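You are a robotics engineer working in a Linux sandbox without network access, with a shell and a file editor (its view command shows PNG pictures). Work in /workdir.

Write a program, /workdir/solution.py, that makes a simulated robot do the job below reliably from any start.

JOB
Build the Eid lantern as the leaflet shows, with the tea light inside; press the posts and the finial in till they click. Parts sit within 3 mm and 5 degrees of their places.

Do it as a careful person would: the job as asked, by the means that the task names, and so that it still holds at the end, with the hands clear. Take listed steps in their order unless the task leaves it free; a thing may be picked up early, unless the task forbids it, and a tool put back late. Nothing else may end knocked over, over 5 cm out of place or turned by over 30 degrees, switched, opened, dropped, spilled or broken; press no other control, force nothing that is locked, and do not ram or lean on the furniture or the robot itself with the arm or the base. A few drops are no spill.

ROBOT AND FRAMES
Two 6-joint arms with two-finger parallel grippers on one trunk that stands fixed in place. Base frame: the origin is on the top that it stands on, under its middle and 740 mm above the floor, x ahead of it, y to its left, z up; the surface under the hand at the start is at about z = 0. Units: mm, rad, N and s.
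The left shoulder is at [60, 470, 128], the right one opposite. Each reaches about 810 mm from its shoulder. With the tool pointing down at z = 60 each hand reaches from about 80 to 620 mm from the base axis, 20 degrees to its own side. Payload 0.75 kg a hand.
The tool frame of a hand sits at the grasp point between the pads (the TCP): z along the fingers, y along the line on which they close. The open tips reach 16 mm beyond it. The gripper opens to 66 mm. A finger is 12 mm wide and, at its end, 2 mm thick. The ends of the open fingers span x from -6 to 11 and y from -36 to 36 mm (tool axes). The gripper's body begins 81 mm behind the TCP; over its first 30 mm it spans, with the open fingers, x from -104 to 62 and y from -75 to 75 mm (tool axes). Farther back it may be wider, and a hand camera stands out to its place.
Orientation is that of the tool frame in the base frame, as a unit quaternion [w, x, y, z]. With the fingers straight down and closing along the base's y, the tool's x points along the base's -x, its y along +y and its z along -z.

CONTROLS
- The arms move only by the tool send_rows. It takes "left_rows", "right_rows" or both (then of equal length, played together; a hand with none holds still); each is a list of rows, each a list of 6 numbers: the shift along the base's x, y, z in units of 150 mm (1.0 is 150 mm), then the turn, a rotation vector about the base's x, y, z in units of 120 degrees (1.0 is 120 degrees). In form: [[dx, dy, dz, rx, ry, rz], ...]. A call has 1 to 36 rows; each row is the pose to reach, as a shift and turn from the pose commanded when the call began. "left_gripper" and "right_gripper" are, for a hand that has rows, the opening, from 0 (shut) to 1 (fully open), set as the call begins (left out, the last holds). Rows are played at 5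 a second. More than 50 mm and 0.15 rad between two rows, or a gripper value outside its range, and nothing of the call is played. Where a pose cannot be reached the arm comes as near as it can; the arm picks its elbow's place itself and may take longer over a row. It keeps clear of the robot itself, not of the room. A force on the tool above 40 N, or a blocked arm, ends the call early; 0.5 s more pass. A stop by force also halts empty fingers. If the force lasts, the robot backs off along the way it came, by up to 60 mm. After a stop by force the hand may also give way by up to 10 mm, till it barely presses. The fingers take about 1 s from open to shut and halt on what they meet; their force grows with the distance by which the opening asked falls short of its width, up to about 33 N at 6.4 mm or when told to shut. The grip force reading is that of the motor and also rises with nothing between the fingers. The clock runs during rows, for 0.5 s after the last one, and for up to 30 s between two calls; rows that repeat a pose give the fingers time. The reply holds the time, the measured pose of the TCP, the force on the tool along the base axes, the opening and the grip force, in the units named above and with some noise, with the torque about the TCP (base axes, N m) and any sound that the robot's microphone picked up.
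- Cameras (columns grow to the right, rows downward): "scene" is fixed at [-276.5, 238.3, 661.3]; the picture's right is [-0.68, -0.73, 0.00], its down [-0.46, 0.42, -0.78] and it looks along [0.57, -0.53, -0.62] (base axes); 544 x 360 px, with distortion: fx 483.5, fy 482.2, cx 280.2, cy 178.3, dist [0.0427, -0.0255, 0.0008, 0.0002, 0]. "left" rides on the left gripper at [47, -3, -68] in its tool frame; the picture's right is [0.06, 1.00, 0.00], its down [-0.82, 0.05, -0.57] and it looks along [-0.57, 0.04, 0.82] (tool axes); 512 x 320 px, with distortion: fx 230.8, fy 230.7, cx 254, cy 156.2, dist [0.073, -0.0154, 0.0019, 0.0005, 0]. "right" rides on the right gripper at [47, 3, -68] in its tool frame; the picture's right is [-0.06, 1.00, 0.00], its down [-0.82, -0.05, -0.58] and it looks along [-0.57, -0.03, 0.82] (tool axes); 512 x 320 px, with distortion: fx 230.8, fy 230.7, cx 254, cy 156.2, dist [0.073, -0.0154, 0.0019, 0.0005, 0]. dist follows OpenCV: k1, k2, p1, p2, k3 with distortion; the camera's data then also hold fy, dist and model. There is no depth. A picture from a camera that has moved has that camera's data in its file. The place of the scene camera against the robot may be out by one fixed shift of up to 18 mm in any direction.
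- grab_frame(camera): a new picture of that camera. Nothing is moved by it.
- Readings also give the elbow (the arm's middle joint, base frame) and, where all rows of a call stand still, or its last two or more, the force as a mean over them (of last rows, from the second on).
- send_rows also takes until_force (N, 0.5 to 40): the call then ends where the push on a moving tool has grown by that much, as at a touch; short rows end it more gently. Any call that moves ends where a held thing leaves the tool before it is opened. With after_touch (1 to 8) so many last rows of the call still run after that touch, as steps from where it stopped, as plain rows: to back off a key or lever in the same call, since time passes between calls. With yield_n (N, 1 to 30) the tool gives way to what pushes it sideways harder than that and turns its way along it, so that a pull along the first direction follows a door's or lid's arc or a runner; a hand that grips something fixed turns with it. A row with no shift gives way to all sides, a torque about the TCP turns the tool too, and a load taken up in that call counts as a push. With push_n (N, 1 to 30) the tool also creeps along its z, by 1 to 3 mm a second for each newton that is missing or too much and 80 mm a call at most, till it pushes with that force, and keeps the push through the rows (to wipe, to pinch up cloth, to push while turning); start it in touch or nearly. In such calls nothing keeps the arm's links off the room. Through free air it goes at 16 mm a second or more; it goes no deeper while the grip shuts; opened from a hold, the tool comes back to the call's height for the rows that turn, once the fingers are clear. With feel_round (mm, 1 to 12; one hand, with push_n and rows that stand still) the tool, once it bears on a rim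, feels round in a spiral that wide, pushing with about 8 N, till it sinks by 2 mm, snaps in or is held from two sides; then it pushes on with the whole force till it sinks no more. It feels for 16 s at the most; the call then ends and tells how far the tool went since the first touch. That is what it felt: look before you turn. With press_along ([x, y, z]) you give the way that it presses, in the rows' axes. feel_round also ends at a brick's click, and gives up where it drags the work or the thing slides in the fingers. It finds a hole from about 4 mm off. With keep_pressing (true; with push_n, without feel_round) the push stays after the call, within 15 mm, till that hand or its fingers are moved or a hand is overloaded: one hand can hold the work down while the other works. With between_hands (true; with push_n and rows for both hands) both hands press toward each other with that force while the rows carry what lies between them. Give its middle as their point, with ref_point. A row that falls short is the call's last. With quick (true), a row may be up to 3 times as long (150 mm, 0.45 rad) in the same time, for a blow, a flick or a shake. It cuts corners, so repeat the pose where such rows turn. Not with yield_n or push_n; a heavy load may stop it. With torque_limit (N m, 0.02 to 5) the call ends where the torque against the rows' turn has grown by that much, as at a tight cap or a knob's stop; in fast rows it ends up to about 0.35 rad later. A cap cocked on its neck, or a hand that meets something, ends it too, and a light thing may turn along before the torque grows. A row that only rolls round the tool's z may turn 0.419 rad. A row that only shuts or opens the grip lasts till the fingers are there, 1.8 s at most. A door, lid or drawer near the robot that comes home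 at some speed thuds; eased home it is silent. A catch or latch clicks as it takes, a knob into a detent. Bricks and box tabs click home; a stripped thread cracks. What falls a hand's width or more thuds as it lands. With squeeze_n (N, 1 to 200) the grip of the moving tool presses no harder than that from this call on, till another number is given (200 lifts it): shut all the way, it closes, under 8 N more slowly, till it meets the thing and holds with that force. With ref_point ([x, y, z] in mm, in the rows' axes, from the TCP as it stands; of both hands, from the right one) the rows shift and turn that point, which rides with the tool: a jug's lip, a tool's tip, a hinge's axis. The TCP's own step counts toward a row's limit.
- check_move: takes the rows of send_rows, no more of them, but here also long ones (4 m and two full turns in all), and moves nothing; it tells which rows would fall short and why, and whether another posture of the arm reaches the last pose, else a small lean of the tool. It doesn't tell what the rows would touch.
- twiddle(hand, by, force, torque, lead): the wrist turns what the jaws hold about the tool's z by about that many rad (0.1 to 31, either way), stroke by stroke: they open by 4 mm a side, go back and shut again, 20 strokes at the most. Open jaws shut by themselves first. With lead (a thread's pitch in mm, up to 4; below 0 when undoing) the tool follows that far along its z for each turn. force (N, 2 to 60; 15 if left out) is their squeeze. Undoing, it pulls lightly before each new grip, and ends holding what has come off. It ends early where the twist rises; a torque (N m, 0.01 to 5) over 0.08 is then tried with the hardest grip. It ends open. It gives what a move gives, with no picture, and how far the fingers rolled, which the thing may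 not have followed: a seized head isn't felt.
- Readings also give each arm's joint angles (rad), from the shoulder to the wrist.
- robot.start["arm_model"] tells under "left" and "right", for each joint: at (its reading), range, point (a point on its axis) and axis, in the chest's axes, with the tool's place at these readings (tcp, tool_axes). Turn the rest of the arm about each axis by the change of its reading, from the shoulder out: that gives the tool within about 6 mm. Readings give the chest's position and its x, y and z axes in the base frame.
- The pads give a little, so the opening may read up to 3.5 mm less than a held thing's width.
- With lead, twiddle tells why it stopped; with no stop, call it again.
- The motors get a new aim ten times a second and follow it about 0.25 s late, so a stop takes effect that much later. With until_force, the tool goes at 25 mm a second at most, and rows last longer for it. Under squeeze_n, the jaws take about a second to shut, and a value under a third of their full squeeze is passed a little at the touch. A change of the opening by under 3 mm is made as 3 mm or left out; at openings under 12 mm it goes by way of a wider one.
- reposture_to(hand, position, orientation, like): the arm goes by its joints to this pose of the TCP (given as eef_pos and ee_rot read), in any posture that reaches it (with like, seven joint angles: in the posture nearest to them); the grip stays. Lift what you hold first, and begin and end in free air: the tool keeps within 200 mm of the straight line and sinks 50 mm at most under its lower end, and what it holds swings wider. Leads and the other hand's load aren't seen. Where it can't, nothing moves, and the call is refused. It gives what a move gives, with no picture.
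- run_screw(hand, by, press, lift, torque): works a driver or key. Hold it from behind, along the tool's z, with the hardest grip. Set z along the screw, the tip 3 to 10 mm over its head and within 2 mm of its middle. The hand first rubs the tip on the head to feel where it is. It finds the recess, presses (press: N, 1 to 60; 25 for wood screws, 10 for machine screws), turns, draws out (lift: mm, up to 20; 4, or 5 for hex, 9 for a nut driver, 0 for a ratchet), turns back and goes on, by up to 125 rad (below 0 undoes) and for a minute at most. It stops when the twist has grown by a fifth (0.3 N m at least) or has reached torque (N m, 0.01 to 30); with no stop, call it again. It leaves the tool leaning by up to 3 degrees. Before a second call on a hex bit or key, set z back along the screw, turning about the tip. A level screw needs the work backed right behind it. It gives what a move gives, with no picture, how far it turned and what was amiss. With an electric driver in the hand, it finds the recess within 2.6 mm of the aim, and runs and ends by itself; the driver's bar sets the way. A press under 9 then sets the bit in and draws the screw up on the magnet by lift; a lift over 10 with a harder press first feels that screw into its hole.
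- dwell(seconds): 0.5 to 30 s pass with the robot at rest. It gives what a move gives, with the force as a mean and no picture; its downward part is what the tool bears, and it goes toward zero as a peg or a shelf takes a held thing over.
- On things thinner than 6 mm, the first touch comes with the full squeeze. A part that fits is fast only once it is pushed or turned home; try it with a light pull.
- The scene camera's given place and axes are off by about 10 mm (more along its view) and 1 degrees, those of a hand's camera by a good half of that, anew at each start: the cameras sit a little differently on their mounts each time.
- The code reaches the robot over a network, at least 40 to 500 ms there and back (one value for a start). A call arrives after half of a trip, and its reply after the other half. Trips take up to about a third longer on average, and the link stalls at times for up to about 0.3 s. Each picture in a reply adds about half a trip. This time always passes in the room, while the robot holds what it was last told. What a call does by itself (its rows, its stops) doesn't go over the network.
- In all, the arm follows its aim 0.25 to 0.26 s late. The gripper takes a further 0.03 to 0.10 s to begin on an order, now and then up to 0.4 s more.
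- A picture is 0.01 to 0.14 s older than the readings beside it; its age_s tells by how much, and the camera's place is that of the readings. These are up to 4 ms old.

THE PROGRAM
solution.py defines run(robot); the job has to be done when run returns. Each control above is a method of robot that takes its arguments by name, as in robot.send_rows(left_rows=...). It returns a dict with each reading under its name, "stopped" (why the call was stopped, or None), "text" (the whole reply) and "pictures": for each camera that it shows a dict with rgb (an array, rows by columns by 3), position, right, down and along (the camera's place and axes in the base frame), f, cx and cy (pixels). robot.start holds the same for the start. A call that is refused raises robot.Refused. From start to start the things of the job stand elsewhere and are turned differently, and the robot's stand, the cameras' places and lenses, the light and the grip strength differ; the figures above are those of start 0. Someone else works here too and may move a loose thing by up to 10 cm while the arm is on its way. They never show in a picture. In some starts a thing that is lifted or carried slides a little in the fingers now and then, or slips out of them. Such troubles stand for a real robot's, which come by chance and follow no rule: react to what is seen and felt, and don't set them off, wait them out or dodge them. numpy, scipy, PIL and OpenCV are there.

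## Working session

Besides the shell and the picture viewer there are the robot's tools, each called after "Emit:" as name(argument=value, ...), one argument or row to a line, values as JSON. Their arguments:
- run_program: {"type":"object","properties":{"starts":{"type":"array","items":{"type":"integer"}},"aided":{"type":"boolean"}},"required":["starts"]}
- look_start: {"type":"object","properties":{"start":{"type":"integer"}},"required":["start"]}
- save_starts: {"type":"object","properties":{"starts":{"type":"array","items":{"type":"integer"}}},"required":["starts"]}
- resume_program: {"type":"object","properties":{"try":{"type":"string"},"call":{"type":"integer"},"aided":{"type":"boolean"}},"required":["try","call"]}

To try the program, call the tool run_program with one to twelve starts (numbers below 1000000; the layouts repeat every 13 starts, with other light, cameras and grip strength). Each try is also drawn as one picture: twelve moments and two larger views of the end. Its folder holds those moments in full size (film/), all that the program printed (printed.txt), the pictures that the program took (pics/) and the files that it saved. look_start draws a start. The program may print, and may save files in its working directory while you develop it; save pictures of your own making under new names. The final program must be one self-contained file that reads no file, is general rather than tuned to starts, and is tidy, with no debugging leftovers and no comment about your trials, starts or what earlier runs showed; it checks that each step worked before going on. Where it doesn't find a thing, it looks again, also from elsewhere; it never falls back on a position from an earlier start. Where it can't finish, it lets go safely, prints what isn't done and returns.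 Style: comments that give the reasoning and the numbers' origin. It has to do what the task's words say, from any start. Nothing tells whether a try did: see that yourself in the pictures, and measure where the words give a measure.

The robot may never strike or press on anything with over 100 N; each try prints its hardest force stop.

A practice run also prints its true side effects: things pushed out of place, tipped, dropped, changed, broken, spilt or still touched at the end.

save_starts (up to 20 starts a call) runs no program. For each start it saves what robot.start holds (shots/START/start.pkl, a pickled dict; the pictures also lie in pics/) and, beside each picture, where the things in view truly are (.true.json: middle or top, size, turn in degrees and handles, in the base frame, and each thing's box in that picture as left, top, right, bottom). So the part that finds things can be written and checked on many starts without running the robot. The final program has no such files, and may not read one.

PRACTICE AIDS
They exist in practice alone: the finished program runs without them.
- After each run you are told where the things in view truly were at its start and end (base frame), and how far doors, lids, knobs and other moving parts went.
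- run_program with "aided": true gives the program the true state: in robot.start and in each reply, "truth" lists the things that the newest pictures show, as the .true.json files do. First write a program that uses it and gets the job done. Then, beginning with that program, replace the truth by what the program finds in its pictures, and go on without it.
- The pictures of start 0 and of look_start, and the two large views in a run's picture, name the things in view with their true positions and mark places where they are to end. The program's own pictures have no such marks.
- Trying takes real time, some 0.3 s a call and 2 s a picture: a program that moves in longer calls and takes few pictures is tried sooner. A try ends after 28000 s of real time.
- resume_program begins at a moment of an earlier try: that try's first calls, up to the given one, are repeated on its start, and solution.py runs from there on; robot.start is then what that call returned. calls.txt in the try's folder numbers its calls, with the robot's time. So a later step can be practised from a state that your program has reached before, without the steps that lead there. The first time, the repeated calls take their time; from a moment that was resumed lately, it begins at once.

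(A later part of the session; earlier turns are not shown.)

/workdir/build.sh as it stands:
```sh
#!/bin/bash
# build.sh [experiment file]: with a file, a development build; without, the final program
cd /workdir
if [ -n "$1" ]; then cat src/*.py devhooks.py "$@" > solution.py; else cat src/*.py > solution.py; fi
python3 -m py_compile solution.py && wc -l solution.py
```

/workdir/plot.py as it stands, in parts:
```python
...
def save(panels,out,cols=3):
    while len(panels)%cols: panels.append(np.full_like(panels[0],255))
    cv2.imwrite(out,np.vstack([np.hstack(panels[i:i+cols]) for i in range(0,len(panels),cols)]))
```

View /workdir/runs/087_start17/film.png

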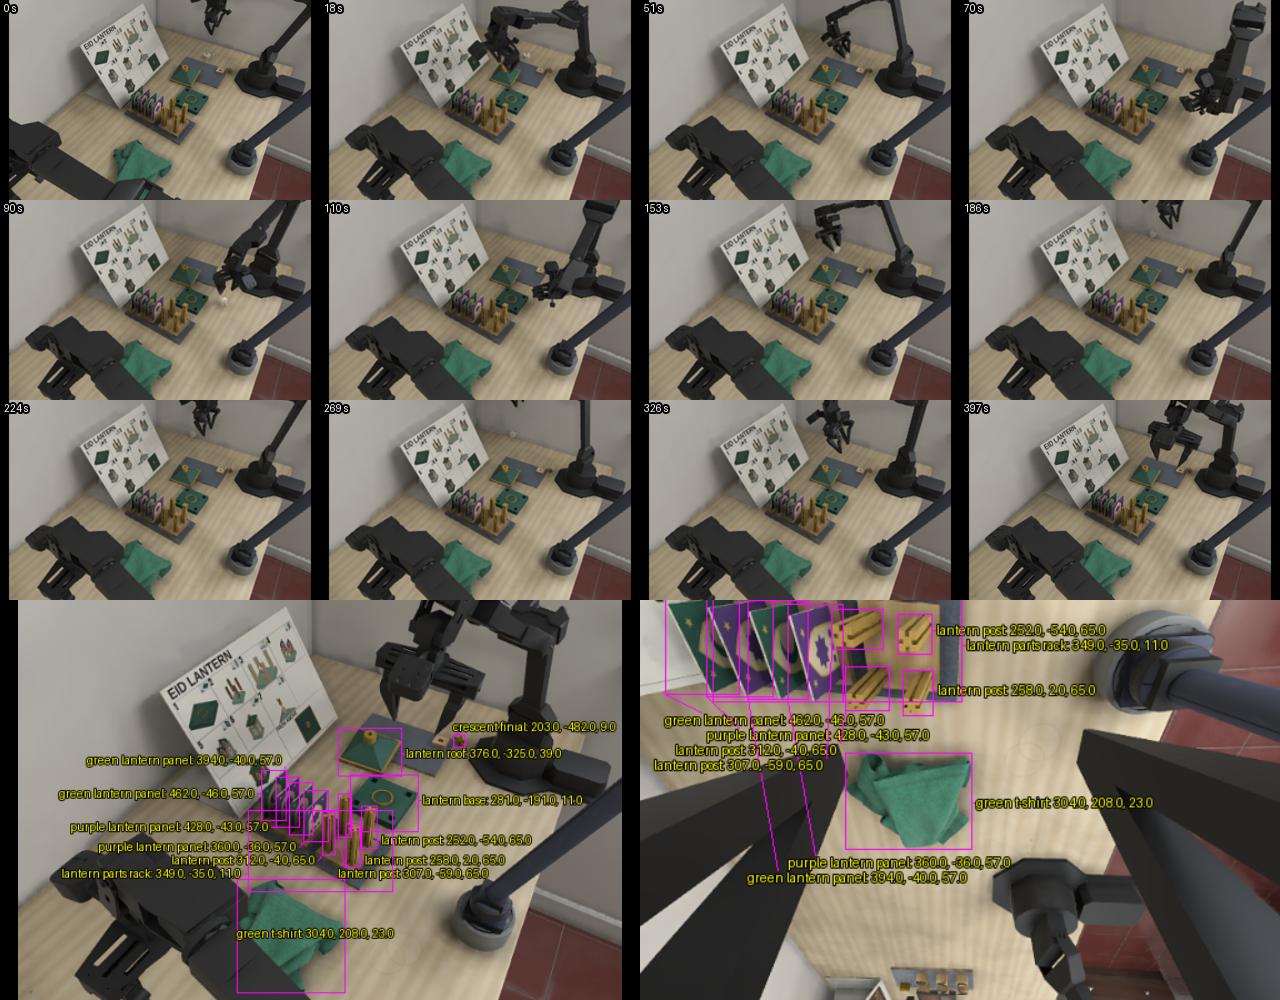

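```bash
cd /workdir && ./build.sh && cp solution.py /tmp/cand_088.py && rm -rf /tmp/src_088 && cp -r src /tmp/src_088
```

```text
2259 solution.py
```

Emit:
run_program(
  starts=[7001,7002,7003,7004,7005,7006,7007,7008,7009,7010,7011,7012],
)

```text
start 7001: the program ran to its end; ended at 691 s after 423 calls; force stops 0; side effects: none; picture: runs/088_start7001/film.png
truly, at the start (base frame, mm): lantern base middle [372.0, -252.0, 11.0], turned 140.0 degrees; green lantern panel middle [381.0, -18.0, 57.0], turned -94.0 degrees; purple lantern panel middle [347.0, -16.0, 57.0], turned -94.0 degrees; purple lantern panel middle [279.0, -11.0, 57.0], turned -94.0 degrees; green lantern panel middle [313.0, -13.0, 57.0], turned -94.0 degrees; battery tea light middle [126.0, -339.0, 18.0], turned 2.0 degrees; lantern roof middle [384.0, -474.0, 39.0], turned 73.0 degrees; lantern post middle [175.0, 24.0, 65.0], turned -94.0 degrees; lantern post middle [172.0, -32.0, 65.0], turned -94.0 degrees; lantern post middle [230.0, 20.0, 65.0], turned -94.0 degrees; lantern post middle [226.0, -36.0, 65.0], turned -94.0 degrees; crescent finial middle [233.0, -281.0, 9.0], turned -175.0 degrees; lantern parts board middle [313.0, -444.0, 10.0], turned -92.0 degrees; lantern leaflet middle [584.0, -268.0, 133.0], turned -91.0 degrees; green t-shirt middle [304.0, 208.0, 23.0], its own corners (two of the hem, then the upper outer ends) [[215.0, 188.0, 2.0], [285.0, 129.0, 15.0], [359.0, 120.0, 11.0], [269.0, 309.0, 1.0]], the middle of its top edge [411.0, 175.0, 14.0], 24% lying open
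truly, at the end (base frame, mm): lantern base middle [363.0, -258.0, 11.0], turned 142.0 degrees; purple lantern panel middle [389.0, -225.0, 67.0], turned 142.0 degrees; green lantern panel middle [330.0, -232.0, 67.0], turned -129.0 degrees; lantern roof middle [362.0, -258.0, 142.0], turned 142.0 degrees; lantern post middle [304.0, -265.0, 62.0], turned -128.0 degrees; lantern post middle [356.0, -199.0, 62.0], turned -128.0 degrees; lantern post middle [422.0, -251.0, 62.0], turned -128.0 degrees; crescent finial middle [362.0, -258.0, 186.0], turned -129.0 degrees; green t-shirt middle [304.0, 208.0, 23.0], its own corners (two of the hem, then the upper outer ends) [[215.0, 188.0, 2.0], [285.0, 129.0, 15.0], [359.0, 120.0, 11.0], [269.0, 309.0, 1.0]], the middle of its top edge [411.0, 175.0, 14.0], 24% lying open; lantern parts rack middle [268.0, -11.0, 11.0], turned -93.0 degrees; lantern leaflet middle [584.0, -268.0, 133.0], turned -91.0 degrees; lantern parts board middle [313.0, -444.0, 10.0], turned -92.0 degrees
The lantern is built.

start 7002: the program ran to its end; ended at 651 s after 417 calls; force stops 0; side effects: none; picture: runs/088_start7002/film.png
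truly, at the start (base frame, mm): lantern base middle [281.0, -224.0, 11.0], turned -102.0 degrees; green lantern panel middle [381.0, -55.0, 57.0], turned -106.0 degrees; purple lantern panel middle [348.0, -45.0, 57.0], turned -106.0 degrees; purple lantern panel middle [283.0, -26.0, 57.0], turned -106.0 degrees; green lantern panel middle [316.0, -35.0, 57.0], turned -106.0 degrees; battery tea light middle [397.0, -202.0, 18.0], turned -54.0 degrees; lantern roof middle [386.0, -456.0, 37.0], turned 0.0 degrees; lantern post middle [190.0, 31.0, 65.0], turned -106.0 degrees; lantern post middle [174.0, -23.0, 65.0], turned -106.0 degrees; lantern post middle [242.0, 16.0, 65.0], turned -106.0 degrees; lantern post middle [226.0, -38.0, 65.0], turned -106.0 degrees; crescent finial middle [459.0, -276.0, 9.0], turned 101.0 degrees; green t-shirt middle [304.0, 208.0, 23.0], its own corners (two of the hem, then the upper outer ends) [[215.0, 188.0, 2.0], [285.0, 129.0, 15.0], [359.0, 120.0, 11.0], [269.0, 309.0, 1.0]], the middle of its top edge [411.0, 175.0, 14.0], 24% lying open; lantern parts board middle [295.0, -395.0, 10.0], turned -96.0 degrees; lantern leaflet middle [605.0, -221.0, 133.0], turned -90.0 degrees; lantern parts rack middle [273.0, -23.0, 11.0], turned -106.0 degrees
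truly, at the end (base frame, mm): lantern base middle [280.0, -229.0, 11.0], turned -102.0 degrees; purple lantern panel middle [289.0, -187.0, 67.0], turned 168.0 degrees; green lantern panel middle [239.0, -220.0, 67.0], turned -102.0 degrees; lantern roof middle [281.0, -228.0, 142.0], turned 78.0 degrees; lantern post middle [230.0, -261.0, 62.0], turned -103.0 degrees; lantern post middle [248.0, -179.0, 62.0], turned -103.0 degrees; lantern post middle [330.0, -196.0, 62.0], turned -102.0 degrees; crescent finial middle [281.0, -228.0, 186.0], turned -103.0 degrees; green t-shirt middle [304.0, 208.0, 23.0], its own corners (two of the hem, then the upper outer ends) [[215.0, 188.0, 2.0], [285.0, 129.0, 15.0], [359.0, 120.0, 11.0], [269.0, 309.0, 1.0]], the middle of its top edge [411.0, 175.0, 14.0], 24% lying open; lantern parts rack middle [272.0, -22.0, 11.0], turned -106.0 degrees; lantern parts board middle [295.0, -395.0, 10.0], turned -96.0 degrees
The lantern is built.

start 7003: the program ran to its end; ended at 582 s after 376 calls; force stops 0; side effects: none; picture: runs/088_start7003/film.png
truly, at the start (base frame, mm): lantern base middle [367.0, -228.0, 11.0], turned 6.0 degrees; green lantern panel middle [350.0, -14.0, 57.0], turned -79.0 degrees; purple lantern panel middle [317.0, -20.0, 57.0], turned -79.0 degrees; purple lantern panel middle [250.0, -34.0, 57.0], turned -79.0 degrees; green lantern panel middle [283.0, -27.0, 57.0], turned -79.0 degrees; battery tea light middle [239.0, -374.0, 26.0], turned 86.0 degrees; lantern roof middle [387.0, -434.0, 39.0], turned 162.0 degrees; lantern post middle [141.0, -27.0, 65.0], turned -79.0 degrees; lantern post middle [152.0, -82.0, 65.0], turned -79.0 degrees; lantern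 post middle [195.0, -16.0, 65.0], turned -79.0 degrees; lantern post middle [206.0, -71.0, 65.0], turned -79.0 degrees; crescent finial middle [270.0, -523.0, 9.0], turned 141.0 degrees; lantern parts rack middle [240.0, -36.0, 11.0], turned -79.0 degrees; lantern parts board middle [280.0, -409.0, 10.0], turned -90.0 degrees; green t-shirt middle [304.0, 208.0, 23.0], its own corners (two of the hem, then the upper outer ends) [[215.0, 188.0, 2.0], [285.0, 129.0, 15.0], [359.0, 120.0, 11.0], [269.0, 309.0, 1.0]], the middle of its top edge [411.0, 175.0, 14.0], 24% lying open; lantern leaflet middle [619.0, -220.0, 133.0], turned -90.0 degrees
truly, at the end (base frame, mm): lantern base middle [364.0, -230.0, 11.0], turned 4.0 degrees; green lantern panel middle [361.0, -188.0, 67.0], turned -177.0 degrees; purple lantern panel middle [406.0, -227.0, 67.0], turned -87.0 degrees; purple lantern panel middle [322.0, -232.0, 67.0], turned -87.0 degrees; green lantern panel middle [367.0, -272.0, 67.0], turned -177.0 degrees; lantern roof middle [363.0, -229.0, 142.0], turned -176.0 degrees; lantern post middle [325.0, -274.0, 62.0], turned -178.0 degrees; lantern post middle [319.0, -191.0, 62.0], turned -177.0 degrees; lantern post middle [403.0, -185.0, 62.0], turned -176.0 degrees; crescent finial middle [363.0, -229.0, 186.0], turned -177.0 degrees; green t-shirt middle [304.0, 208.0, 23.0], its own corners (two of the hem, then the upper outer ends) [[215.0, 188.0, 2.0], [285.0, 129.0, 15.0], [359.0, 120.0, 11.0], [269.0, 309.0, 1.0]], the middle of its top edge [411.0, 175.0, 14.0], 24% lying open; lantern parts rack middle [239.0, -36.0, 11.0], turned -79.0 degrees; lantern leaflet middle [619.0, -220.0, 133.0], turned -90.0 degrees; lantern parts board middle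 [280.0, -409.0, 10.0], turned -90.0 degrees
The lantern is built.

start 7004: the program ran to its end; ended at 631 s after 418 calls; force stops 0; side effects: none; picture: runs/088_start7004/film.png
truly, at the start (base frame, mm): lantern base middle [386.0, -207.0, 11.0], turned 75.0 degrees; green lantern panel middle [336.0, 7.0, 57.0], turned -86.0 degrees; purple lantern panel middle [302.0, 5.0, 57.0], turned -86.0 degrees; purple lantern panel middle [234.0, -1.0, 57.0], turned -86.0 degrees; green lantern panel middle [268.0, 2.0, 57.0], turned -86.0 degrees; battery tea light middle [245.0, -347.0, 26.0], turned -134.0 degrees; lantern roof middle [190.0, -162.0, 31.0], turned 107.0 degrees; lantern post middle [126.0, 19.0, 65.0], turned -86.0 degrees; lantern post middle [131.0, -37.0, 65.0], turned -86.0 degrees; lantern post middle [181.0, 23.0, 65.0], turned -86.0 degrees; lantern post middle [186.0, -33.0, 65.0], turned -86.0 degrees; crescent finial middle [424.0, -365.0, 9.0], turned -32.0 degrees; lantern parts rack middle [223.0, -2.0, 11.0], turned -86.0 degrees; lantern parts board middle [285.0, -377.0, 10.0], turned -88.0 degrees; green t-shirt middle [254.0, 258.0, 23.0], its own corners (two of the hem, then the upper outer ends) [[165.0, 238.0, 2.0], [235.0, 179.0, 15.0], [309.0, 170.0, 11.0], [219.0, 359.0, 1.0]], the middle of its top edge [361.0, 225.0, 14.0], 24% lying open; lantern leaflet middle [571.0, -110.0, 133.0], turned -90.0 degrees
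truly, at the end (base frame, mm): lantern base middle [374.0, -213.0, 11.0], turned 76.0 degrees; green lantern panel middle [415.0, -224.0, 67.0], turned -104.0 degrees; purple lantern panel middle [364.0, -254.0, 67.0], turned 166.0 degrees; green lantern panel middle [333.0, -203.0, 67.0], turned -104.0 degrees; lantern roof middle [373.0, -212.0, 142.0], turned 76.0 degrees; lantern post middle [323.0, -244.0, 62.0], turned -104.0 degrees; lantern post middle [343.0, -162.0, 62.0], turned -105.0 degrees; crescent finial middle [373.0, -213.0, 186.0], turned 75.0 degrees; green t-shirt middle [254.0, 258.0, 23.0], its own corners (two of the hem, then the upper outer ends) [[165.0, 238.0, 2.0], [235.0, 179.0, 15.0], [309.0, 170.0, 11.0], [219.0, 359.0, 1.0]], the middle of its top edge [361.0, 225.0, 14.0], 24% lying open; lantern parts rack middle [222.0, -2.0, 11.0], turned -85.0 degrees; lantern parts board middle [285.0, -377.0, 10.0], turned -88.0 degrees; lantern leaflet middle [571.0, -110.0, 133.0], turned -90.0 degrees
The lantern is built.

start 7005: the program ran to its end; ended at 743 s after 395 calls; force stops 0; side effects: none; picture: runs/088_start7005/film.png
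truly, at the start (base frame, mm): lantern base middle [402.0, -250.0, 11.0], turned -7.0 degrees; green lantern panel middle [415.0, -57.0, 57.0], turned -91.0 degrees; purple lantern panel middle [382.0, -57.0, 57.0], turned -91.0 degrees; purple lantern panel middle [314.0, -56.0, 57.0], turned -91.0 degrees; green lantern panel middle [348.0, -57.0, 57.0], turned -91.0 degrees; battery tea light middle [409.0, -365.0, 26.0], turned -110.0 degrees; lantern roof middle [167.0, -213.0, 31.0], turned -14.0 degrees; lantern post middle [208.0, -27.0, 65.0], turned -91.0 degrees; lantern post middle [207.0, -83.0, 65.0], turned -91.0 degrees; lantern post middle [263.0, -27.0, 65.0], turned -91.0 degrees; lantern post middle [262.0, -83.0, 65.0], turned -91.0 degrees; crescent finial middle [373.0, -458.0, 17.0], turned 154.0 degrees; lantern parts board middle [308.0, -423.0, 10.0], turned -94.0 degrees; lantern leaflet middle [604.0, -239.0, 133.0], turned -90.0 degrees; green t-shirt middle [304.0, 208.0, 23.0], its own corners (two of the hem, then the upper outer ends) [[215.0, 188.0, 2.0], [285.0, 129.0, 15.0], [359.0, 120.0, 11.0], [269.0, 309.0, 1.0]], the middle of its top edge [411.0, 175.0, 14.0], 24% lying open; lantern parts rack middle [303.0, -56.0, 11.0], turned -91.0 degrees
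truly, at the end (base frame, mm): lantern base middle [394.0, -253.0, 11.0], turned -7.0 degrees; green lantern panel middle [400.0, -211.0, 67.0], turned 173.0 degrees; purple lantern panel middle [352.0, -248.0, 67.0], turned -97.0 degrees; lantern roof middle [395.0, -252.0, 142.0], turned -97.0 degrees; lantern post middle [348.0, -290.0, 62.0], turned 173.0 degrees; lantern post middle [358.0, -206.0, 62.0], turned -98.0 degrees; lantern post middle [441.0, -217.0, 62.0], turned 172.0 degrees; crescent finial middle [394.0, -252.0, 186.0], turned -7.0 degrees; green t-shirt middle [304.0, 208.0, 23.0], its own corners (two of the hem, then the upper outer ends) [[215.0, 188.0, 2.0], [285.0, 129.0, 15.0], [359.0, 120.0, 11.0], [269.0, 309.0, 1.0]], the middle of its top edge [411.0, 175.0, 14.0], 24% lying open; lantern leaflet middle [604.0, -239.0, 133.0], turned -90.0 degrees; lantern parts rack middle [302.0, -57.0, 11.0], turned -91.0 degrees; lantern parts board middle [308.0, -423.0, 10.0], turned -94.0 degrees
The lantern is built.

start 7006: the program ran to its end; ended at 556 s after 398 calls; force stops 0; side effects: none; picture: runs/088_start7006/film.png
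truly, at the start (base frame, mm): lantern base middle [284.0, -191.0, 11.0], turned 174.0 degrees; green lantern panel middle [417.0, -26.0, 57.0], turned -101.0 degrees; purple lantern panel middle [384.0, -19.0, 57.0], turned -101.0 degrees; purple lantern panel middle [317.0, -6.0, 57.0], turned -101.0 degrees; green lantern panel middle [350.0, -12.0, 57.0], turned -101.0 degrees; battery tea light middle [93.0, -231.0, 18.0], turned -60.0 degrees; lantern roof middle [327.0, -416.0, 39.0], turned -116.0 degrees; lantern post middle [219.0, 42.0, 65.0], turned -101.0 degrees; lantern post middle [208.0, -13.0, 65.0], turned -101.0 degrees; lantern post middle [273.0, 31.0, 65.0], turned -101.0 degrees; lantern post middle [262.0, -23.0, 65.0], turned -101.0 degrees; crescent finial middle [392.0, -231.0, 9.0], turned 143.0 degrees; lantern parts board middle [311.0, -391.0, 10.0], turned -88.0 degrees; green t-shirt middle [254.0, 258.0, 23.0], its own corners (two of the hem, then the upper outer ends) [[165.0, 238.0, 2.0], [235.0, 179.0, 15.0], [309.0, 170.0, 11.0], [219.0, 359.0, 1.0]], the middle of its top edge [361.0, 225.0, 14.0], 24% lying open; lantern leaflet middle [569.0, -170.0, 133.0], turned -90.0 degrees
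truly, at the end (base frame, mm): lantern base middle [276.0, -197.0, 11.0], turned 176.0 degrees; purple lantern panel middle [280.0, -155.0, 67.0], turned 176.0 degrees; green lantern panel middle [235.0, -193.0, 67.0], turned -94.0 degrees; lantern roof middle [277.0, -197.0, 142.0], turned -4.0 degrees; lantern post middle [231.0, -235.0, 62.0], turned -94.0 degrees; lantern post middle [237.0, -152.0, 62.0], turned -95.0 degrees; lantern post middle [321.0, -158.0, 62.0], turned -94.0 degrees; crescent finial middle [277.0, -196.0, 186.0], turned -94.0 degrees; green t-shirt middle [254.0, 258.0, 23.0], its own corners (two of the hem, then the upper outer ends) [[165.0, 238.0, 2.0], [235.0, 179.0, 15.0], [309.0, 170.0, 11.0], [219.0, 359.0, 1.0]], the middle of its top edge [361.0, 225.0, 14.0], 24% lying open; lantern parts rack middle [307.0, -4.0, 11.0], turned -101.0 degrees; lantern parts board middle [311.0, -391.0, 10.0], turned -88.0 degrees
The lantern is built.

start 7007: the program ran to its end; ended at 636 s after 429 calls; force stops 0; side effects: none; picture: runs/088_start7007/film.png
truly, at the start (base frame, mm): lantern base middle [360.0, -145.0, 11.0], turned -20.0 degrees; green lantern panel middle [330.0, 8.0, 57.0], turned -94.0 degrees; purple lantern panel middle [296.0, 11.0, 57.0], turned -94.0 degrees; purple lantern panel middle [228.0, 16.0, 57.0], turned -94.0 degrees; green lantern panel middle [262.0, 14.0, 57.0], turned -94.0 degrees; battery tea light middle [132.0, -168.0, 18.0], turned -154.0 degrees; lantern roof middle [304.0, -445.0, 37.0], turned -145.0 degrees; lantern post middle [125.0, 53.0, 65.0], turned -94.0 degrees; lantern post middle [121.0, -3.0, 65.0], turned -94.0 degrees; lantern post middle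 [180.0, 48.0, 65.0], turned -94.0 degrees; lantern post middle [176.0, -8.0, 65.0], turned -94.0 degrees; crescent finial middle [378.0, -266.0, 9.0], turned 87.0 degrees; lantern parts rack middle [218.0, 17.0, 11.0], turned -94.0 degrees; lantern parts board middle [282.0, -347.0, 10.0], turned -95.0 degrees; green t-shirt middle [254.0, 258.0, 23.0], its own corners (two of the hem, then the upper outer ends) [[165.0, 238.0, 2.0], [235.0, 179.0, 15.0], [309.0, 170.0, 11.0], [219.0, 359.0, 1.0]], the middle of its top edge [361.0, 225.0, 14.0], 24% lying open; lantern leaflet middle [569.0, -170.0, 133.0], turned -90.0 degrees
truly, at the end (base frame, mm): lantern base middle [355.0, -149.0, 11.0], turned -21.0 degrees; green lantern panel middle [394.0, -164.0, 67.0], turned -112.0 degrees; purple lantern panel middle [340.0, -188.0, 67.0], turned 159.0 degrees; purple lantern panel middle [370.0, -110.0, 67.0], turned 159.0 degrees; green lantern panel middle [316.0, -134.0, 67.0], turned -111.0 degrees; lantern roof middle [354.0, -150.0, 142.0], turned -111.0 degrees; lantern post middle [301.0, -173.0, 62.0], turned -111.0 degrees; lantern post middle [331.0, -95.0, 62.0], turned -112.0 degrees; lantern post middle [409.0, -125.0, 62.0], turned -111.0 degrees; crescent finial middle [354.0, -150.0, 186.0], turned 68.0 degrees; green t-shirt middle [254.0, 258.0, 23.0], its own corners (two of the hem, then the upper outer ends) [[165.0, 238.0, 2.0], [235.0, 179.0, 15.0], [309.0, 170.0, 11.0], [219.0, 359.0, 1.0]], the middle of its top edge [361.0, 225.0, 14.0], 24% lying open; lantern parts rack middle [218.0, 16.0, 11.0], turned -94.0 degrees; lantern leaflet middle [569.0, -170.0, 133.0], turned -90.0 degrees; lantern parts board middle [282.0, -347.0, 10.0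], turned -95.0 degrees
The lantern is built.

start 7008: the program ran to its end; ended at 652 s after 397 calls; force stops 0; side effects: none; picture: runs/088_start7008/film.png
truly, at the start (base frame, mm): lantern base middle [344.0, -171.0, 11.0], turned -43.0 degrees; green lantern panel middle [431.0, 12.0, 57.0], turned -86.0 degrees; purple lantern panel middle [397.0, 10.0, 57.0], turned -86.0 degrees; purple lantern panel middle [329.0, 6.0, 57.0], turned -86.0 degrees; green lantern panel middle [363.0, 8.0, 57.0], turned -86.0 degrees; battery tea light middle [475.0, -136.0, 18.0], turned -58.0 degrees; lantern roof middle [409.0, -403.0, 37.0], turned -1.0 degrees; lantern post middle [222.0, 27.0, 65.0], turned -86.0 degrees; lantern post middle [225.0, -29.0, 65.0], turned -86.0 degrees; lantern post middle [277.0, 30.0, 65.0], turned -86.0 degrees; lantern post middle [280.0, -26.0, 65.0], turned -86.0 degrees; crescent finial middle [302.0, -470.0, 17.0], turned 158.0 degrees; lantern parts rack middle [318.0, 5.0, 11.0], turned -86.0 degrees; green t-shirt middle [304.0, 208.0, 23.0], its own corners (two of the hem, then the upper outer ends) [[215.0, 188.0, 2.0], [285.0, 129.0, 15.0], [359.0, 120.0, 11.0], [269.0, 309.0, 1.0]], the middle of its top edge [411.0, 175.0, 14.0], 24% lying open; lantern parts board middle [289.0, -454.0, 10.0], turned -88.0 degrees; lantern leaflet middle [618.0, -235.0, 133.0], turned -90.0 degrees
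truly, at the end (base frame, mm): lantern base middle [337.0, -176.0, 11.0], turned -43.0 degrees; green lantern panel middle [368.0, -204.0, 67.0], turned -133.0 degrees; purple lantern panel middle [308.0, -207.0, 67.0], turned 137.0 degrees; purple lantern panel middle [365.0, -145.0, 67.0], turned 138.0 degrees; green lantern panel middle [306.0, -148.0, 67.0], turned -133.0 degrees; battery tea light middle [337.0, -177.0, 36.0], turned 60.0 degrees; lantern roof middle [337.0, -176.0, 142.0], turned 47.0 degrees; lantern post middle [278.0, -179.0, 62.0], turned -132.0 degrees; lantern post middle [335.0, -117.0, 62.0], turned -133.0 degrees; lantern post middle [340.0, -236.0, 62.0], turned -132.0 degrees; lantern post middle [397.0, -174.0, 62.0], turned -132.0 degrees; crescent finial middle [337.0, -176.0, 186.0], turned -133.0 degrees; lantern leaflet middle [618.0, -235.0, 133.0], turned -90.0 degrees; green t-shirt middle [304.0, 208.0, 23.0], its own corners (two of the hem, then the upper outer ends) [[215.0, 188.0, 2.0], [285.0, 129.0, 15.0], [359.0, 120.0, 11.0], [269.0, 309.0, 1.0]], the middle of its top edge [411.0, 175.0, 14.0], 24% lying open; lantern parts rack middle [318.0, 4.0, 11.0], turned -86.0 degrees; lantern parts board middle [289.0, -455.0, 10.0], turned -88.0 degrees
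The lantern is built.

start 7009: the program ran to its end; ended at 574 s after 393 calls; force stops 0; side effects: none; picture: runs/088_start7009/film.png
truly, at the start (base frame, mm): lantern base middle [330.0, -213.0, 11.0], turned 171.0 degrees; green lantern panel middle [420.0, 38.0, 57.0], turned -67.0 degrees; purple lantern panel middle [389.0, 25.0, 57.0], turned -67.0 degrees; purple lantern panel middle [326.0, -2.0, 57.0], turned -67.0 degrees; green lantern panel middle [357.0, 11.0, 57.0], turned -67.0 degrees; battery tea light middle [229.0, -354.0, 26.0], turned -151.0 degrees; lantern roof middle [423.0, -448.0, 39.0], turned 1.0 degrees; lantern post middle [218.0, -18.0, 65.0], turned -67.0 degrees; lantern post middle [240.0, -69.0, 65.0], turned -67.0 degrees; lantern post middle [269.0, 4.0, 65.0], turned -67.0 degrees; lantern post middle [291.0, -48.0, 65.0], turned -67.0 degrees; crescent finial middle [151.0, -272.0, 9.0], turned 148.0 degrees; lantern parts board middle [322.0, -439.0, 10.0], turned -98.0 degrees; green t-shirt middle [304.0, 208.0, 23.0], its own corners (two of the hem, then the upper outer ends) [[215.0, 188.0, 2.0], [285.0, 129.0, 15.0], [359.0, 120.0, 11.0], [269.0, 309.0, 1.0]], the middle of its top edge [411.0, 175.0, 14.0], 24% lying open; lantern leaflet middle [619.0, -220.0, 133.0], turned -90.0 degrees; lantern parts rack middle [316.0, -6.0, 11.0], turned -67.0 degrees
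truly, at the end (base frame, mm): lantern base middle [328.0, -213.0, 11.0], turned 171.0 degrees; purple lantern panel middle [335.0, -171.0, 67.0], turned 171.0 degrees; green lantern panel middle [287.0, -206.0, 67.0], turned -98.0 degrees; lantern roof middle [327.0, -213.0, 142.0], turned 81.0 degrees; lantern post middle [280.0, -248.0, 62.0], turned -9.0 degrees; lantern post middle [293.0, -165.0, 62.0], turned -9.0 degrees; lantern post middle [376.0, -178.0, 62.0], turned -8.0 degrees; crescent finial middle [327.0, -213.0, 186.0], turned -99.0 degrees; lantern leaflet middle [619.0, -220.0, 133.0], turned -90.0 degrees; green t-shirt middle [304.0, 208.0, 23.0], its own corners (two of the hem, then the upper outer ends) [[215.0, 188.0, 2.0], [285.0, 129.0, 15.0], [359.0, 120.0, 11.0], [269.0, 309.0, 1.0]], the middle of its top edge [411.0, 175.0, 14.0], 24% lying open; lantern parts rack middle [313.0, -9.0, 11.0], turned -67.0 degrees; lantern parts board middle [322.0, -439.0, 10.0], turned -98.0 degrees
The lantern is built.

start 7010: the program ran to its end; ended at 668 s after 405 calls; force stops 0; side effects: none; picture: runs/088_start7010/film.png
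truly, at the start (base frame, mm): lantern base middle [425.0, -204.0, 11.0], turned 83.0 degrees; green lantern panel middle [356.0, 36.0, 57.0], turned -66.0 degrees; purple lantern panel middle [325.0, 22.0, 57.0], turned -66.0 degrees; purple lantern panel middle [263.0, -6.0, 57.0], turned -66.0 degrees; green lantern panel middle [294.0, 8.0, 57.0], turned -66.0 degrees; battery tea light middle [200.0, -520.0, 18.0], turned -153.0 degrees; lantern roof middle [191.0, -316.0, 37.0], turned -117.0 degrees; lantern post middle [155.0, -24.0, 65.0], turned -66.0 degrees; lantern post middle [178.0, -75.0, 65.0], turned -66.0 degrees; lantern post middle [205.0, -1.0, 65.0], turned -66.0 degrees; lantern post middle [228.0, -52.0, 65.0], turned -66.0 degrees; crescent finial middle [311.0, -223.0, 9.0], turned -28.0 degrees; lantern parts rack middle [253.0, -10.0, 11.0], turned -66.0 degrees; lantern parts board middle [289.0, -397.0, 10.0], turned -93.0 degrees; green t-shirt middle [304.0, 208.0, 23.0], its own corners (two of the hem, then the upper outer ends) [[215.0, 188.0, 2.0], [285.0, 129.0, 15.0], [359.0, 120.0, 11.0], [269.0, 309.0, 1.0]], the middle of its top edge [411.0, 175.0, 14.0], 24% lying open; lantern leaflet middle [619.0, -220.0, 133.0], turned -90.0 degrees
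truly, at the end (base frame, mm): lantern base middle [421.0, -204.0, 11.0], turned 84.0 degrees; green lantern panel middle [425.0, -162.0, 67.0], turned 175.0 degrees; purple lantern panel middle [463.0, -208.0, 67.0], turned -96.0 degrees; purple lantern panel middle [380.0, -200.0, 67.0], turned -96.0 degrees; green lantern panel middle [417.0, -246.0, 67.0], turned 174.0 degrees; lantern roof middle [420.0, -204.0, 142.0], turned 175.0 degrees; lantern post middle [375.0, -242.0, 62.0], turned 174.0 degrees; lantern post middle [384.0, -158.0, 62.0], turned -96.0 degrees; lantern post middle [459.0, -250.0, 62.0], turned 175.0 degrees; lantern post middle [467.0, -167.0, 62.0], turned -96.0 degrees; crescent finial middle [420.0, -204.0, 186.0], turned -5.0 degrees; green t-shirt middle [304.0, 208.0, 23.0], its own corners (two of the hem, then the upper outer ends) [[215.0, 188.0, 2.0], [285.0, 129.0, 15.0], [359.0, 120.0, 11.0], [269.0, 309.0, 1.0]], the middle of its top edge [411.0, 175.0, 14.0], 24% lying open; lantern leaflet middle [619.0, -220.0, 133.0], turned -90.0 degrees; lantern parts board middle [289.0, -397.0, 10.0], turned -93.0 degrees
The lantern is built.

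start 7011: the program ran to its end; ended at 587 s after 409 calls; force stops 0; side effects: none; picture: runs/088_start7011/film.png
truly, at the start (base frame, mm): lantern base middle [281.0, -191.0, 11.0], turned 177.0 degrees; green lantern panel middle [462.0, -46.0, 57.0], turned -96.0 degrees; purple lantern panel middle [428.0, -43.0, 57.0], turned -96.0 degrees; purple lantern panel middle [360.0, -36.0, 57.0], turned -96.0 degrees; green lantern panel middle [394.0, -40.0, 57.0], turned -96.0 degrees; battery tea light middle [349.0, -537.0, 18.0], turned -109.0 degrees; lantern roof middle [376.0, -325.0, 39.0], turned -88.0 degrees; lantern post middle [258.0, 2.0, 65.0], turned -96.0 degrees; lantern post middle [252.0, -54.0, 65.0], turned -96.0 degrees; lantern post middle [312.0, -4.0, 65.0], turned -96.0 degrees; lantern post middle [307.0, -59.0, 65.0], turned -96.0 degrees; crescent finial middle [203.0, -482.0, 9.0], turned 40.0 degrees; lantern parts board middle [325.0, -405.0, 10.0], turned -90.0 degrees; lantern leaflet middle [612.0, -211.0, 133.0], turned -92.0 degrees; green t-shirt middle [304.0, 208.0, 23.0], its own corners (two of the hem, then the upper outer ends) [[215.0, 188.0, 2.0], [285.0, 129.0, 15.0], [359.0, 120.0, 11.0], [269.0, 309.0, 1.0]], the middle of its top edge [411.0, 175.0, 14.0], 24% lying open; lantern parts rack middle [349.0, -35.0, 11.0], turned -96.0 degrees
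truly, at the end (base frame, mm): lantern base middle [273.0, -201.0, 11.0], turned 179.0 degrees; purple lantern panel middle [274.0, -159.0, 67.0], turned 179.0 degrees; green lantern panel middle [231.0, -200.0, 67.0], turned -91.0 degrees; lantern roof middle [273.0, -200.0, 142.0], turned -91.0 degrees; lantern post middle [230.0, -242.0, 62.0], turned -91.0 degrees; lantern post middle [231.0, -158.0, 62.0], turned -91.0 degrees; lantern post middle [315.0, -160.0, 62.0], turned -91.0 degrees; crescent finial middle [273.0, -200.0, 186.0], turned -91.0 degrees; green t-shirt middle [304.0, 208.0, 23.0], its own corners (two of the hem, then the upper outer ends) [[215.0, 188.0, 2.0], [285.0, 129.0, 15.0], [359.0, 120.0, 11.0], [269.0, 309.0, 1.0]], the middle of its top edge [411.0, 175.0, 14.0], 24% lying open; lantern parts rack middle [350.0, -36.0, 11.0], turned -96.0 degrees; lantern parts board middle [325.0, -405.0, 10.0], turned -90.0 degrees
The lantern is built.

start 7012: the program ran to its end; ended at 931 s after 729 calls; force stops 0; side effects: none; picture: runs/088_start7012/film.png
truly, at the start (base frame, mm): lantern base middle [274.0, -146.0, 11.0], turned 178.0 degrees; green lantern panel middle [318.0, 32.0, 57.0], turned -89.0 degrees; purple lantern panel middle [284.0, 31.0, 57.0], turned -89.0 degrees; purple lantern panel middle [216.0, 31.0, 57.0], turned -89.0 degrees; green lantern panel middle [250.0, 31.0, 57.0], turned -89.0 degrees; battery tea light middle [409.0, -83.0, 18.0], turned -82.0 degrees; lantern roof middle [350.0, -438.0, 37.0], turned -121.0 degrees; lantern post middle [110.0, 57.0, 65.0], turned -89.0 degrees; lantern post middle [111.0, 1.0, 65.0], turned -89.0 degrees; lantern post middle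 [165.0, 58.0, 65.0], turned -89.0 degrees; lantern post middle [166.0, 2.0, 65.0], turned -89.0 degrees; crescent finial middle [94.0, -329.0, 9.0], turned 139.0 degrees; lantern parts rack middle [205.0, 31.0, 11.0], turned -89.0 degrees; lantern parts board middle [272.0, -367.0, 10.0], turned -68.0 degrees; green t-shirt middle [254.0, 258.0, 23.0], its own corners (two of the hem, then the upper outer ends) [[165.0, 238.0, 2.0], [235.0, 179.0, 15.0], [309.0, 170.0, 11.0], [219.0, 359.0, 1.0]], the middle of its top edge [361.0, 225.0, 14.0], 24% lying open; lantern leaflet middle [560.0, -200.0, 133.0], turned -92.0 degrees
truly, at the end (base frame, mm): lantern base middle [273.0, -151.0, 11.0], turned 177.0 degrees; green lantern panel middle [315.0, -153.0, 67.0], turned -94.0 degrees; purple lantern panel middle [272.0, -192.0, 67.0], turned 177.0 degrees; purple lantern panel middle [276.0, -108.0, 67.0], turned 177.0 degrees; green lantern panel middle [231.0, -149.0, 67.0], turned -94.0 degrees; battery tea light middle [273.0, -151.0, 36.0], turned -82.0 degrees; lantern roof middle [273.0, -152.0, 142.0], turned -3.0 degrees; lantern post middle [229.0, -190.0, 62.0], turned -93.0 degrees; lantern post middle [234.0, -107.0, 62.0], turned -94.0 degrees; lantern post middle [318.0, -111.0, 62.0], turned -93.0 degrees; crescent finial middle [273.0, -152.0, 186.0], turned 87.0 degrees; green t-shirt middle [254.0, 258.0, 23.0], its own corners (two of the hem, then the upper outer ends) [[165.0, 238.0, 2.0], [235.0, 179.0, 15.0], [309.0, 170.0, 11.0], [219.0, 359.0, 1.0]], the middle of its top edge [361.0, 225.0, 14.0], 24% lying open; lantern parts rack middle [205.0, 30.0, 11.0], turned -89.0 degrees; lantern parts board middle [273.0, -367.0, 10.0],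 turned -68.0 degrees
The lantern is built.
```

```bash
cd /workdir && cat /tmp/contact.py; ls runs/088_start7001 runs/088_start7001/film; for s in $(seq 7001 7012); do echo -n "$s looks $(grep -c grab_frame runs/088_start$s/calls.txt) "; grep -ciE 'left the tool' runs/088_start$s/calls.txt; done; head -5 runs/088_start7001/calls.txt | cut -c1-250
```

```text
import sys,glob
from PIL import Image, ImageDraw
def contact(run,out,lo=0,hi=999,cols=9,s=0.42):
    P=sorted(glob.glob(f'/workdir/runs/{run}/pics/*_right.png'))[1:]
    T=[l.split()[1] for l in open(f'/workdir/runs/{run}/calls.txt') if 'grab_frame' in l]
    items=[(k,p) for k,p in enumerate(P) if lo<=k<=hi]
    w,h=int(512*s),int(320*s)
    S=Image.new('RGB',(w*cols,h*((len(items)+cols-1)//cols)))
    for n,(k,p) in enumerate(items):
        im=Image.open(p).convert('RGB').resize((w,h),Image.LANCZOS)
        ImageDraw.Draw(im).text((2,2),f'{k} {T[k]}s',fill=(255,0,0))
        S.paste(im,((n%cols)*w,(n//cols)*h))
    S.save(out)
if __name__=='__main__':
    a=sys.argv
    contact(a[1],a[2],*[int(x) for x in a[3:6]],*[float(x) for x in a[6:]])
runs/088_start7001:
calls.txt
film
film.png
pics
printed.txt
solution.py

runs/088_start7001/film:
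00_0s.png
01_35s.png
02_69s.png
03_90s.png
04_115s.png
05_169s.png
06_212s.png
07_295s.png
08_368s.png
09_458s.png
10_634s.png
11_691s.png
7001 looks 78 0
7002 looks 81 0
7003 looks 72 0
7004 looks 81 0
7005 looks 74 0
7006 looks 75 0
7007 looks 75 0
7008 looks 75 0
7009 looks 76 0
7010 looks 75 0
7011 looks 75 0
7012 looks 109 0
1 1.9 s send_rows
2 4.0 s send_rows
3 5.0 s reposture_to
4 5.3 s grab_frame
5 8.0 s send_rows
```

```bash
cd /workdir && python3 - <<'E'
import glob
from PIL import Image, ImageDraw
S=Image.new('RGB',(4*420,3*400))
for n,s in enumerate(range(7001,7013)):
    f=Image.open(f'runs/088_start{s}/film.png').convert('RGB')
    p=sorted(glob.glob(f'runs/088_start{s}/film/*.png'))[-1]
    im=Image.open(p).convert('RGB'); w,h=im.size
    im=im.crop((int(w*0.22),int(h*0.05),int(w*0.68),int(h*0.72))).resize((420,400),Image.LANCZOS)
    ImageDraw.Draw(im).text((4,4),str(s),fill=(255,0,0)); S.paste(im,((n%4)*420,(n//4)*400))
S.save('/tmp/c2.png')
E
python3 /tmp/contact.py 088_start7012 /tmp/c1.png 0 110 10 0.36
```

```text
(no output)
```

View /tmp/c2.png

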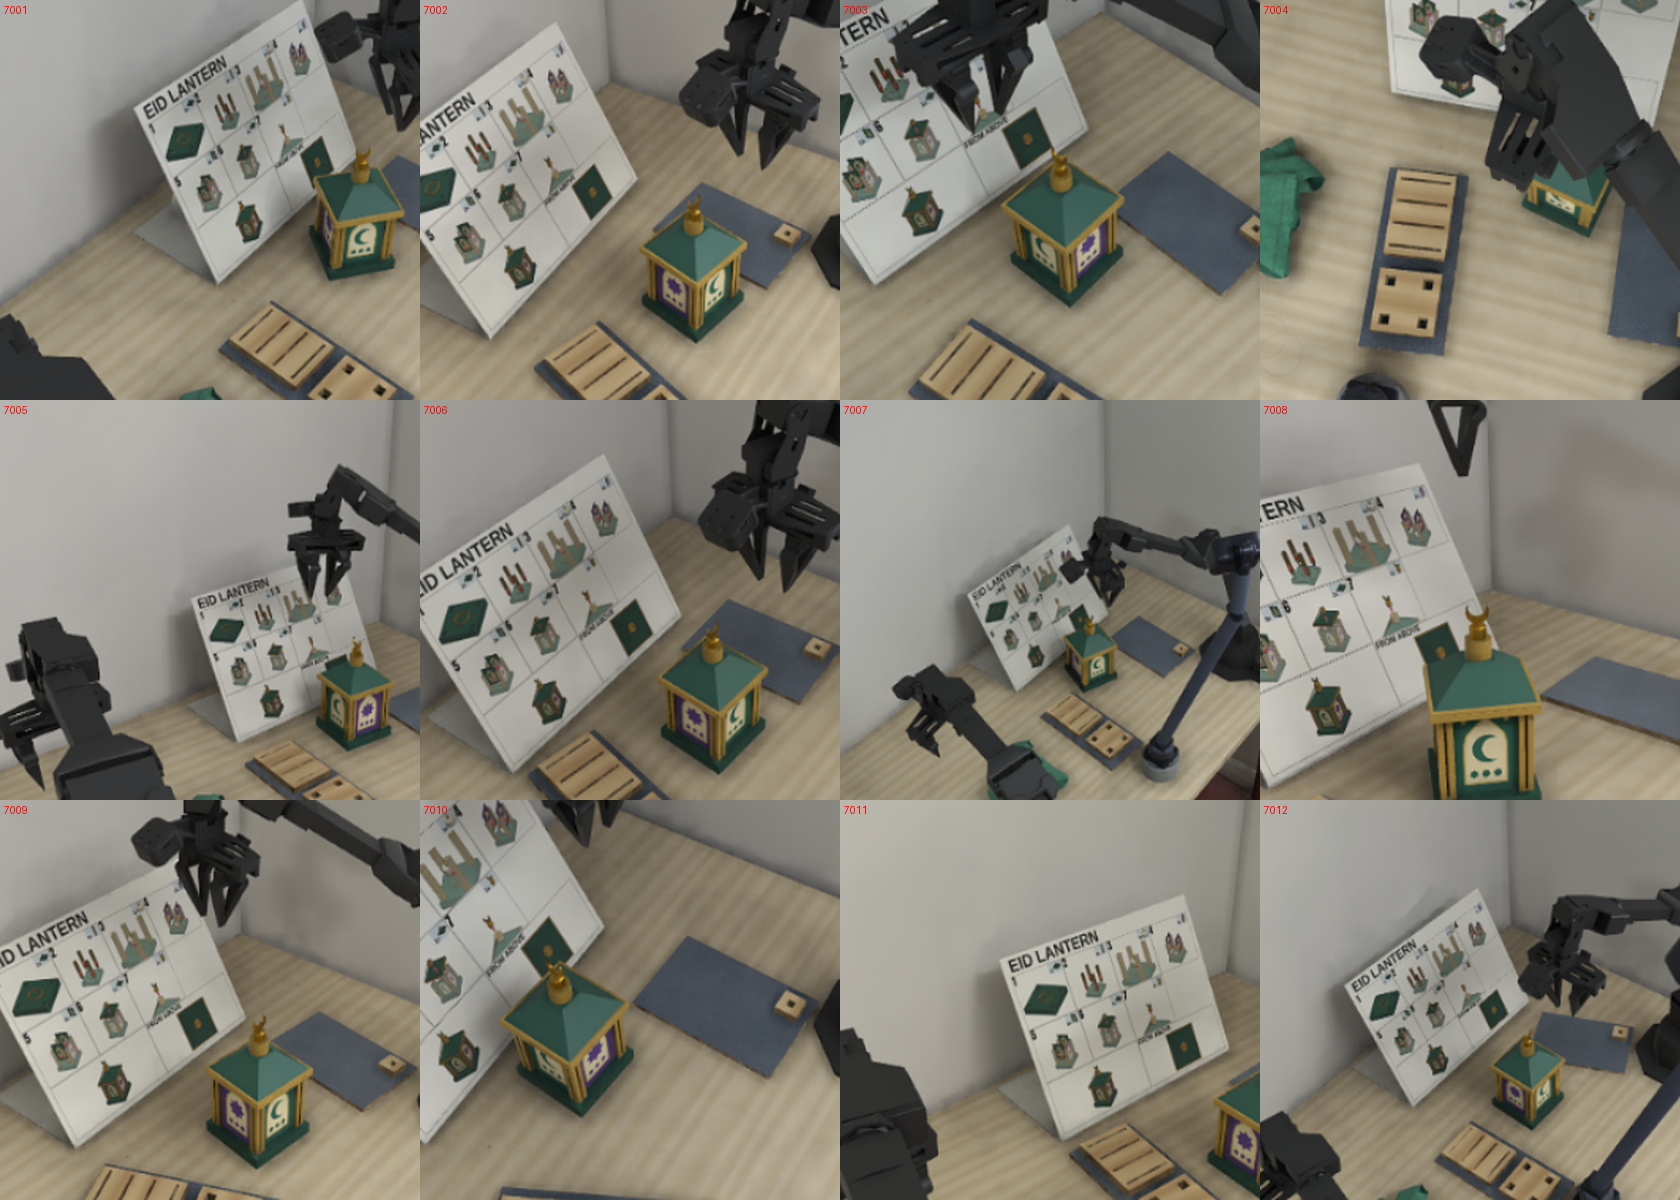

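View /tmp/c1.png

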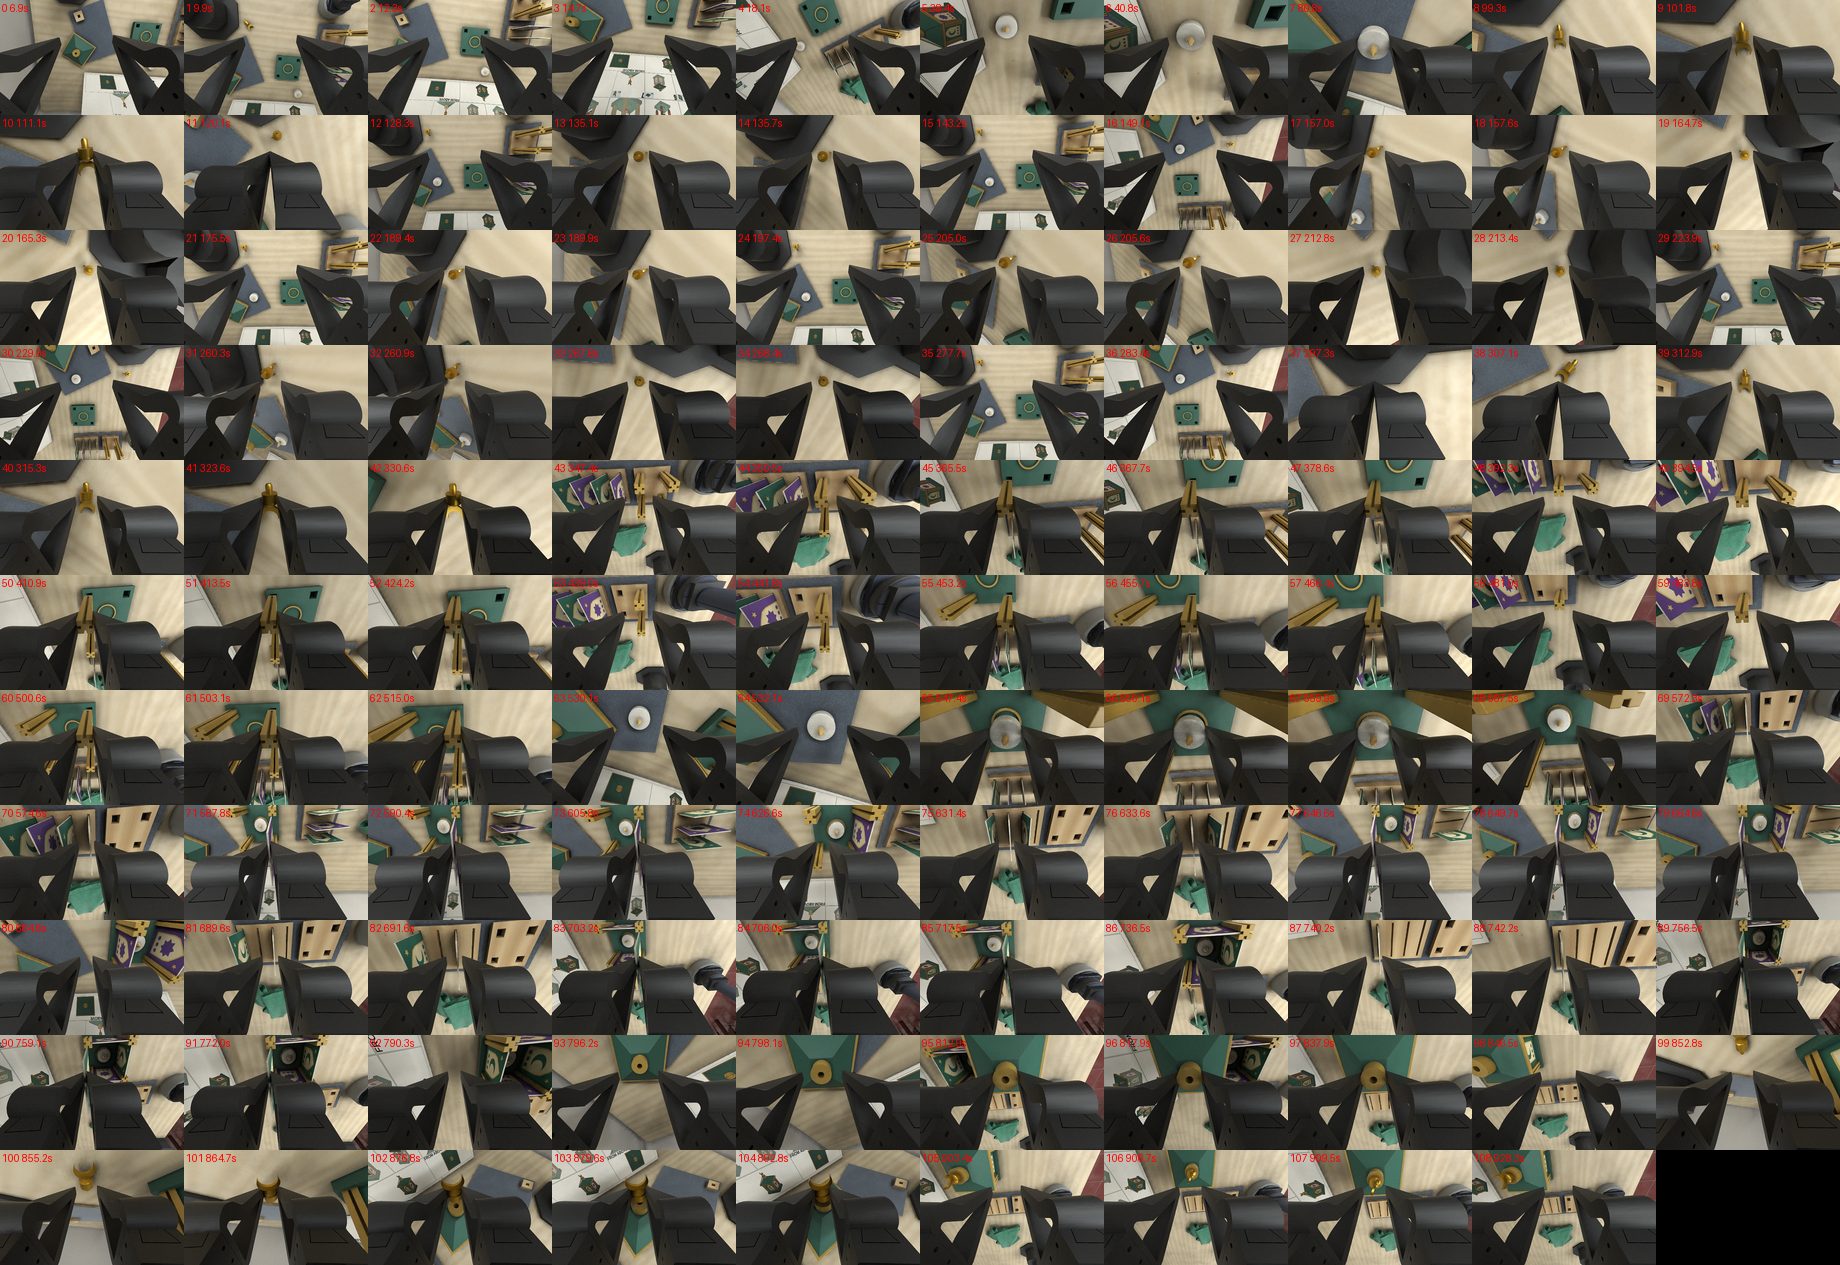

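```bash
cd /workdir && python3 - <<'E'
import glob
from PIL import Image, ImageDraw
P=sorted(glob.glob('runs/088_start7012/pics/*_right.png'))[1:]
ks=[10,11,13,17,19,22,25,27,31,33,37,38]
S=Image.new('RGB',(4*440,3*360))
for n,k in enumerate(ks):
    im=Image.open(P[k]).convert('RGB').crop((170,10,390,190)).resize((440,360),Image.LANCZOS)
    ImageDraw.Draw(im).text((4,4),str(k),fill=(255,0,0)); S.paste(im,((n%4)*440,(n//4)*360))
S.save('/tmp/c1.png')
E
```

```text
(no output)
```

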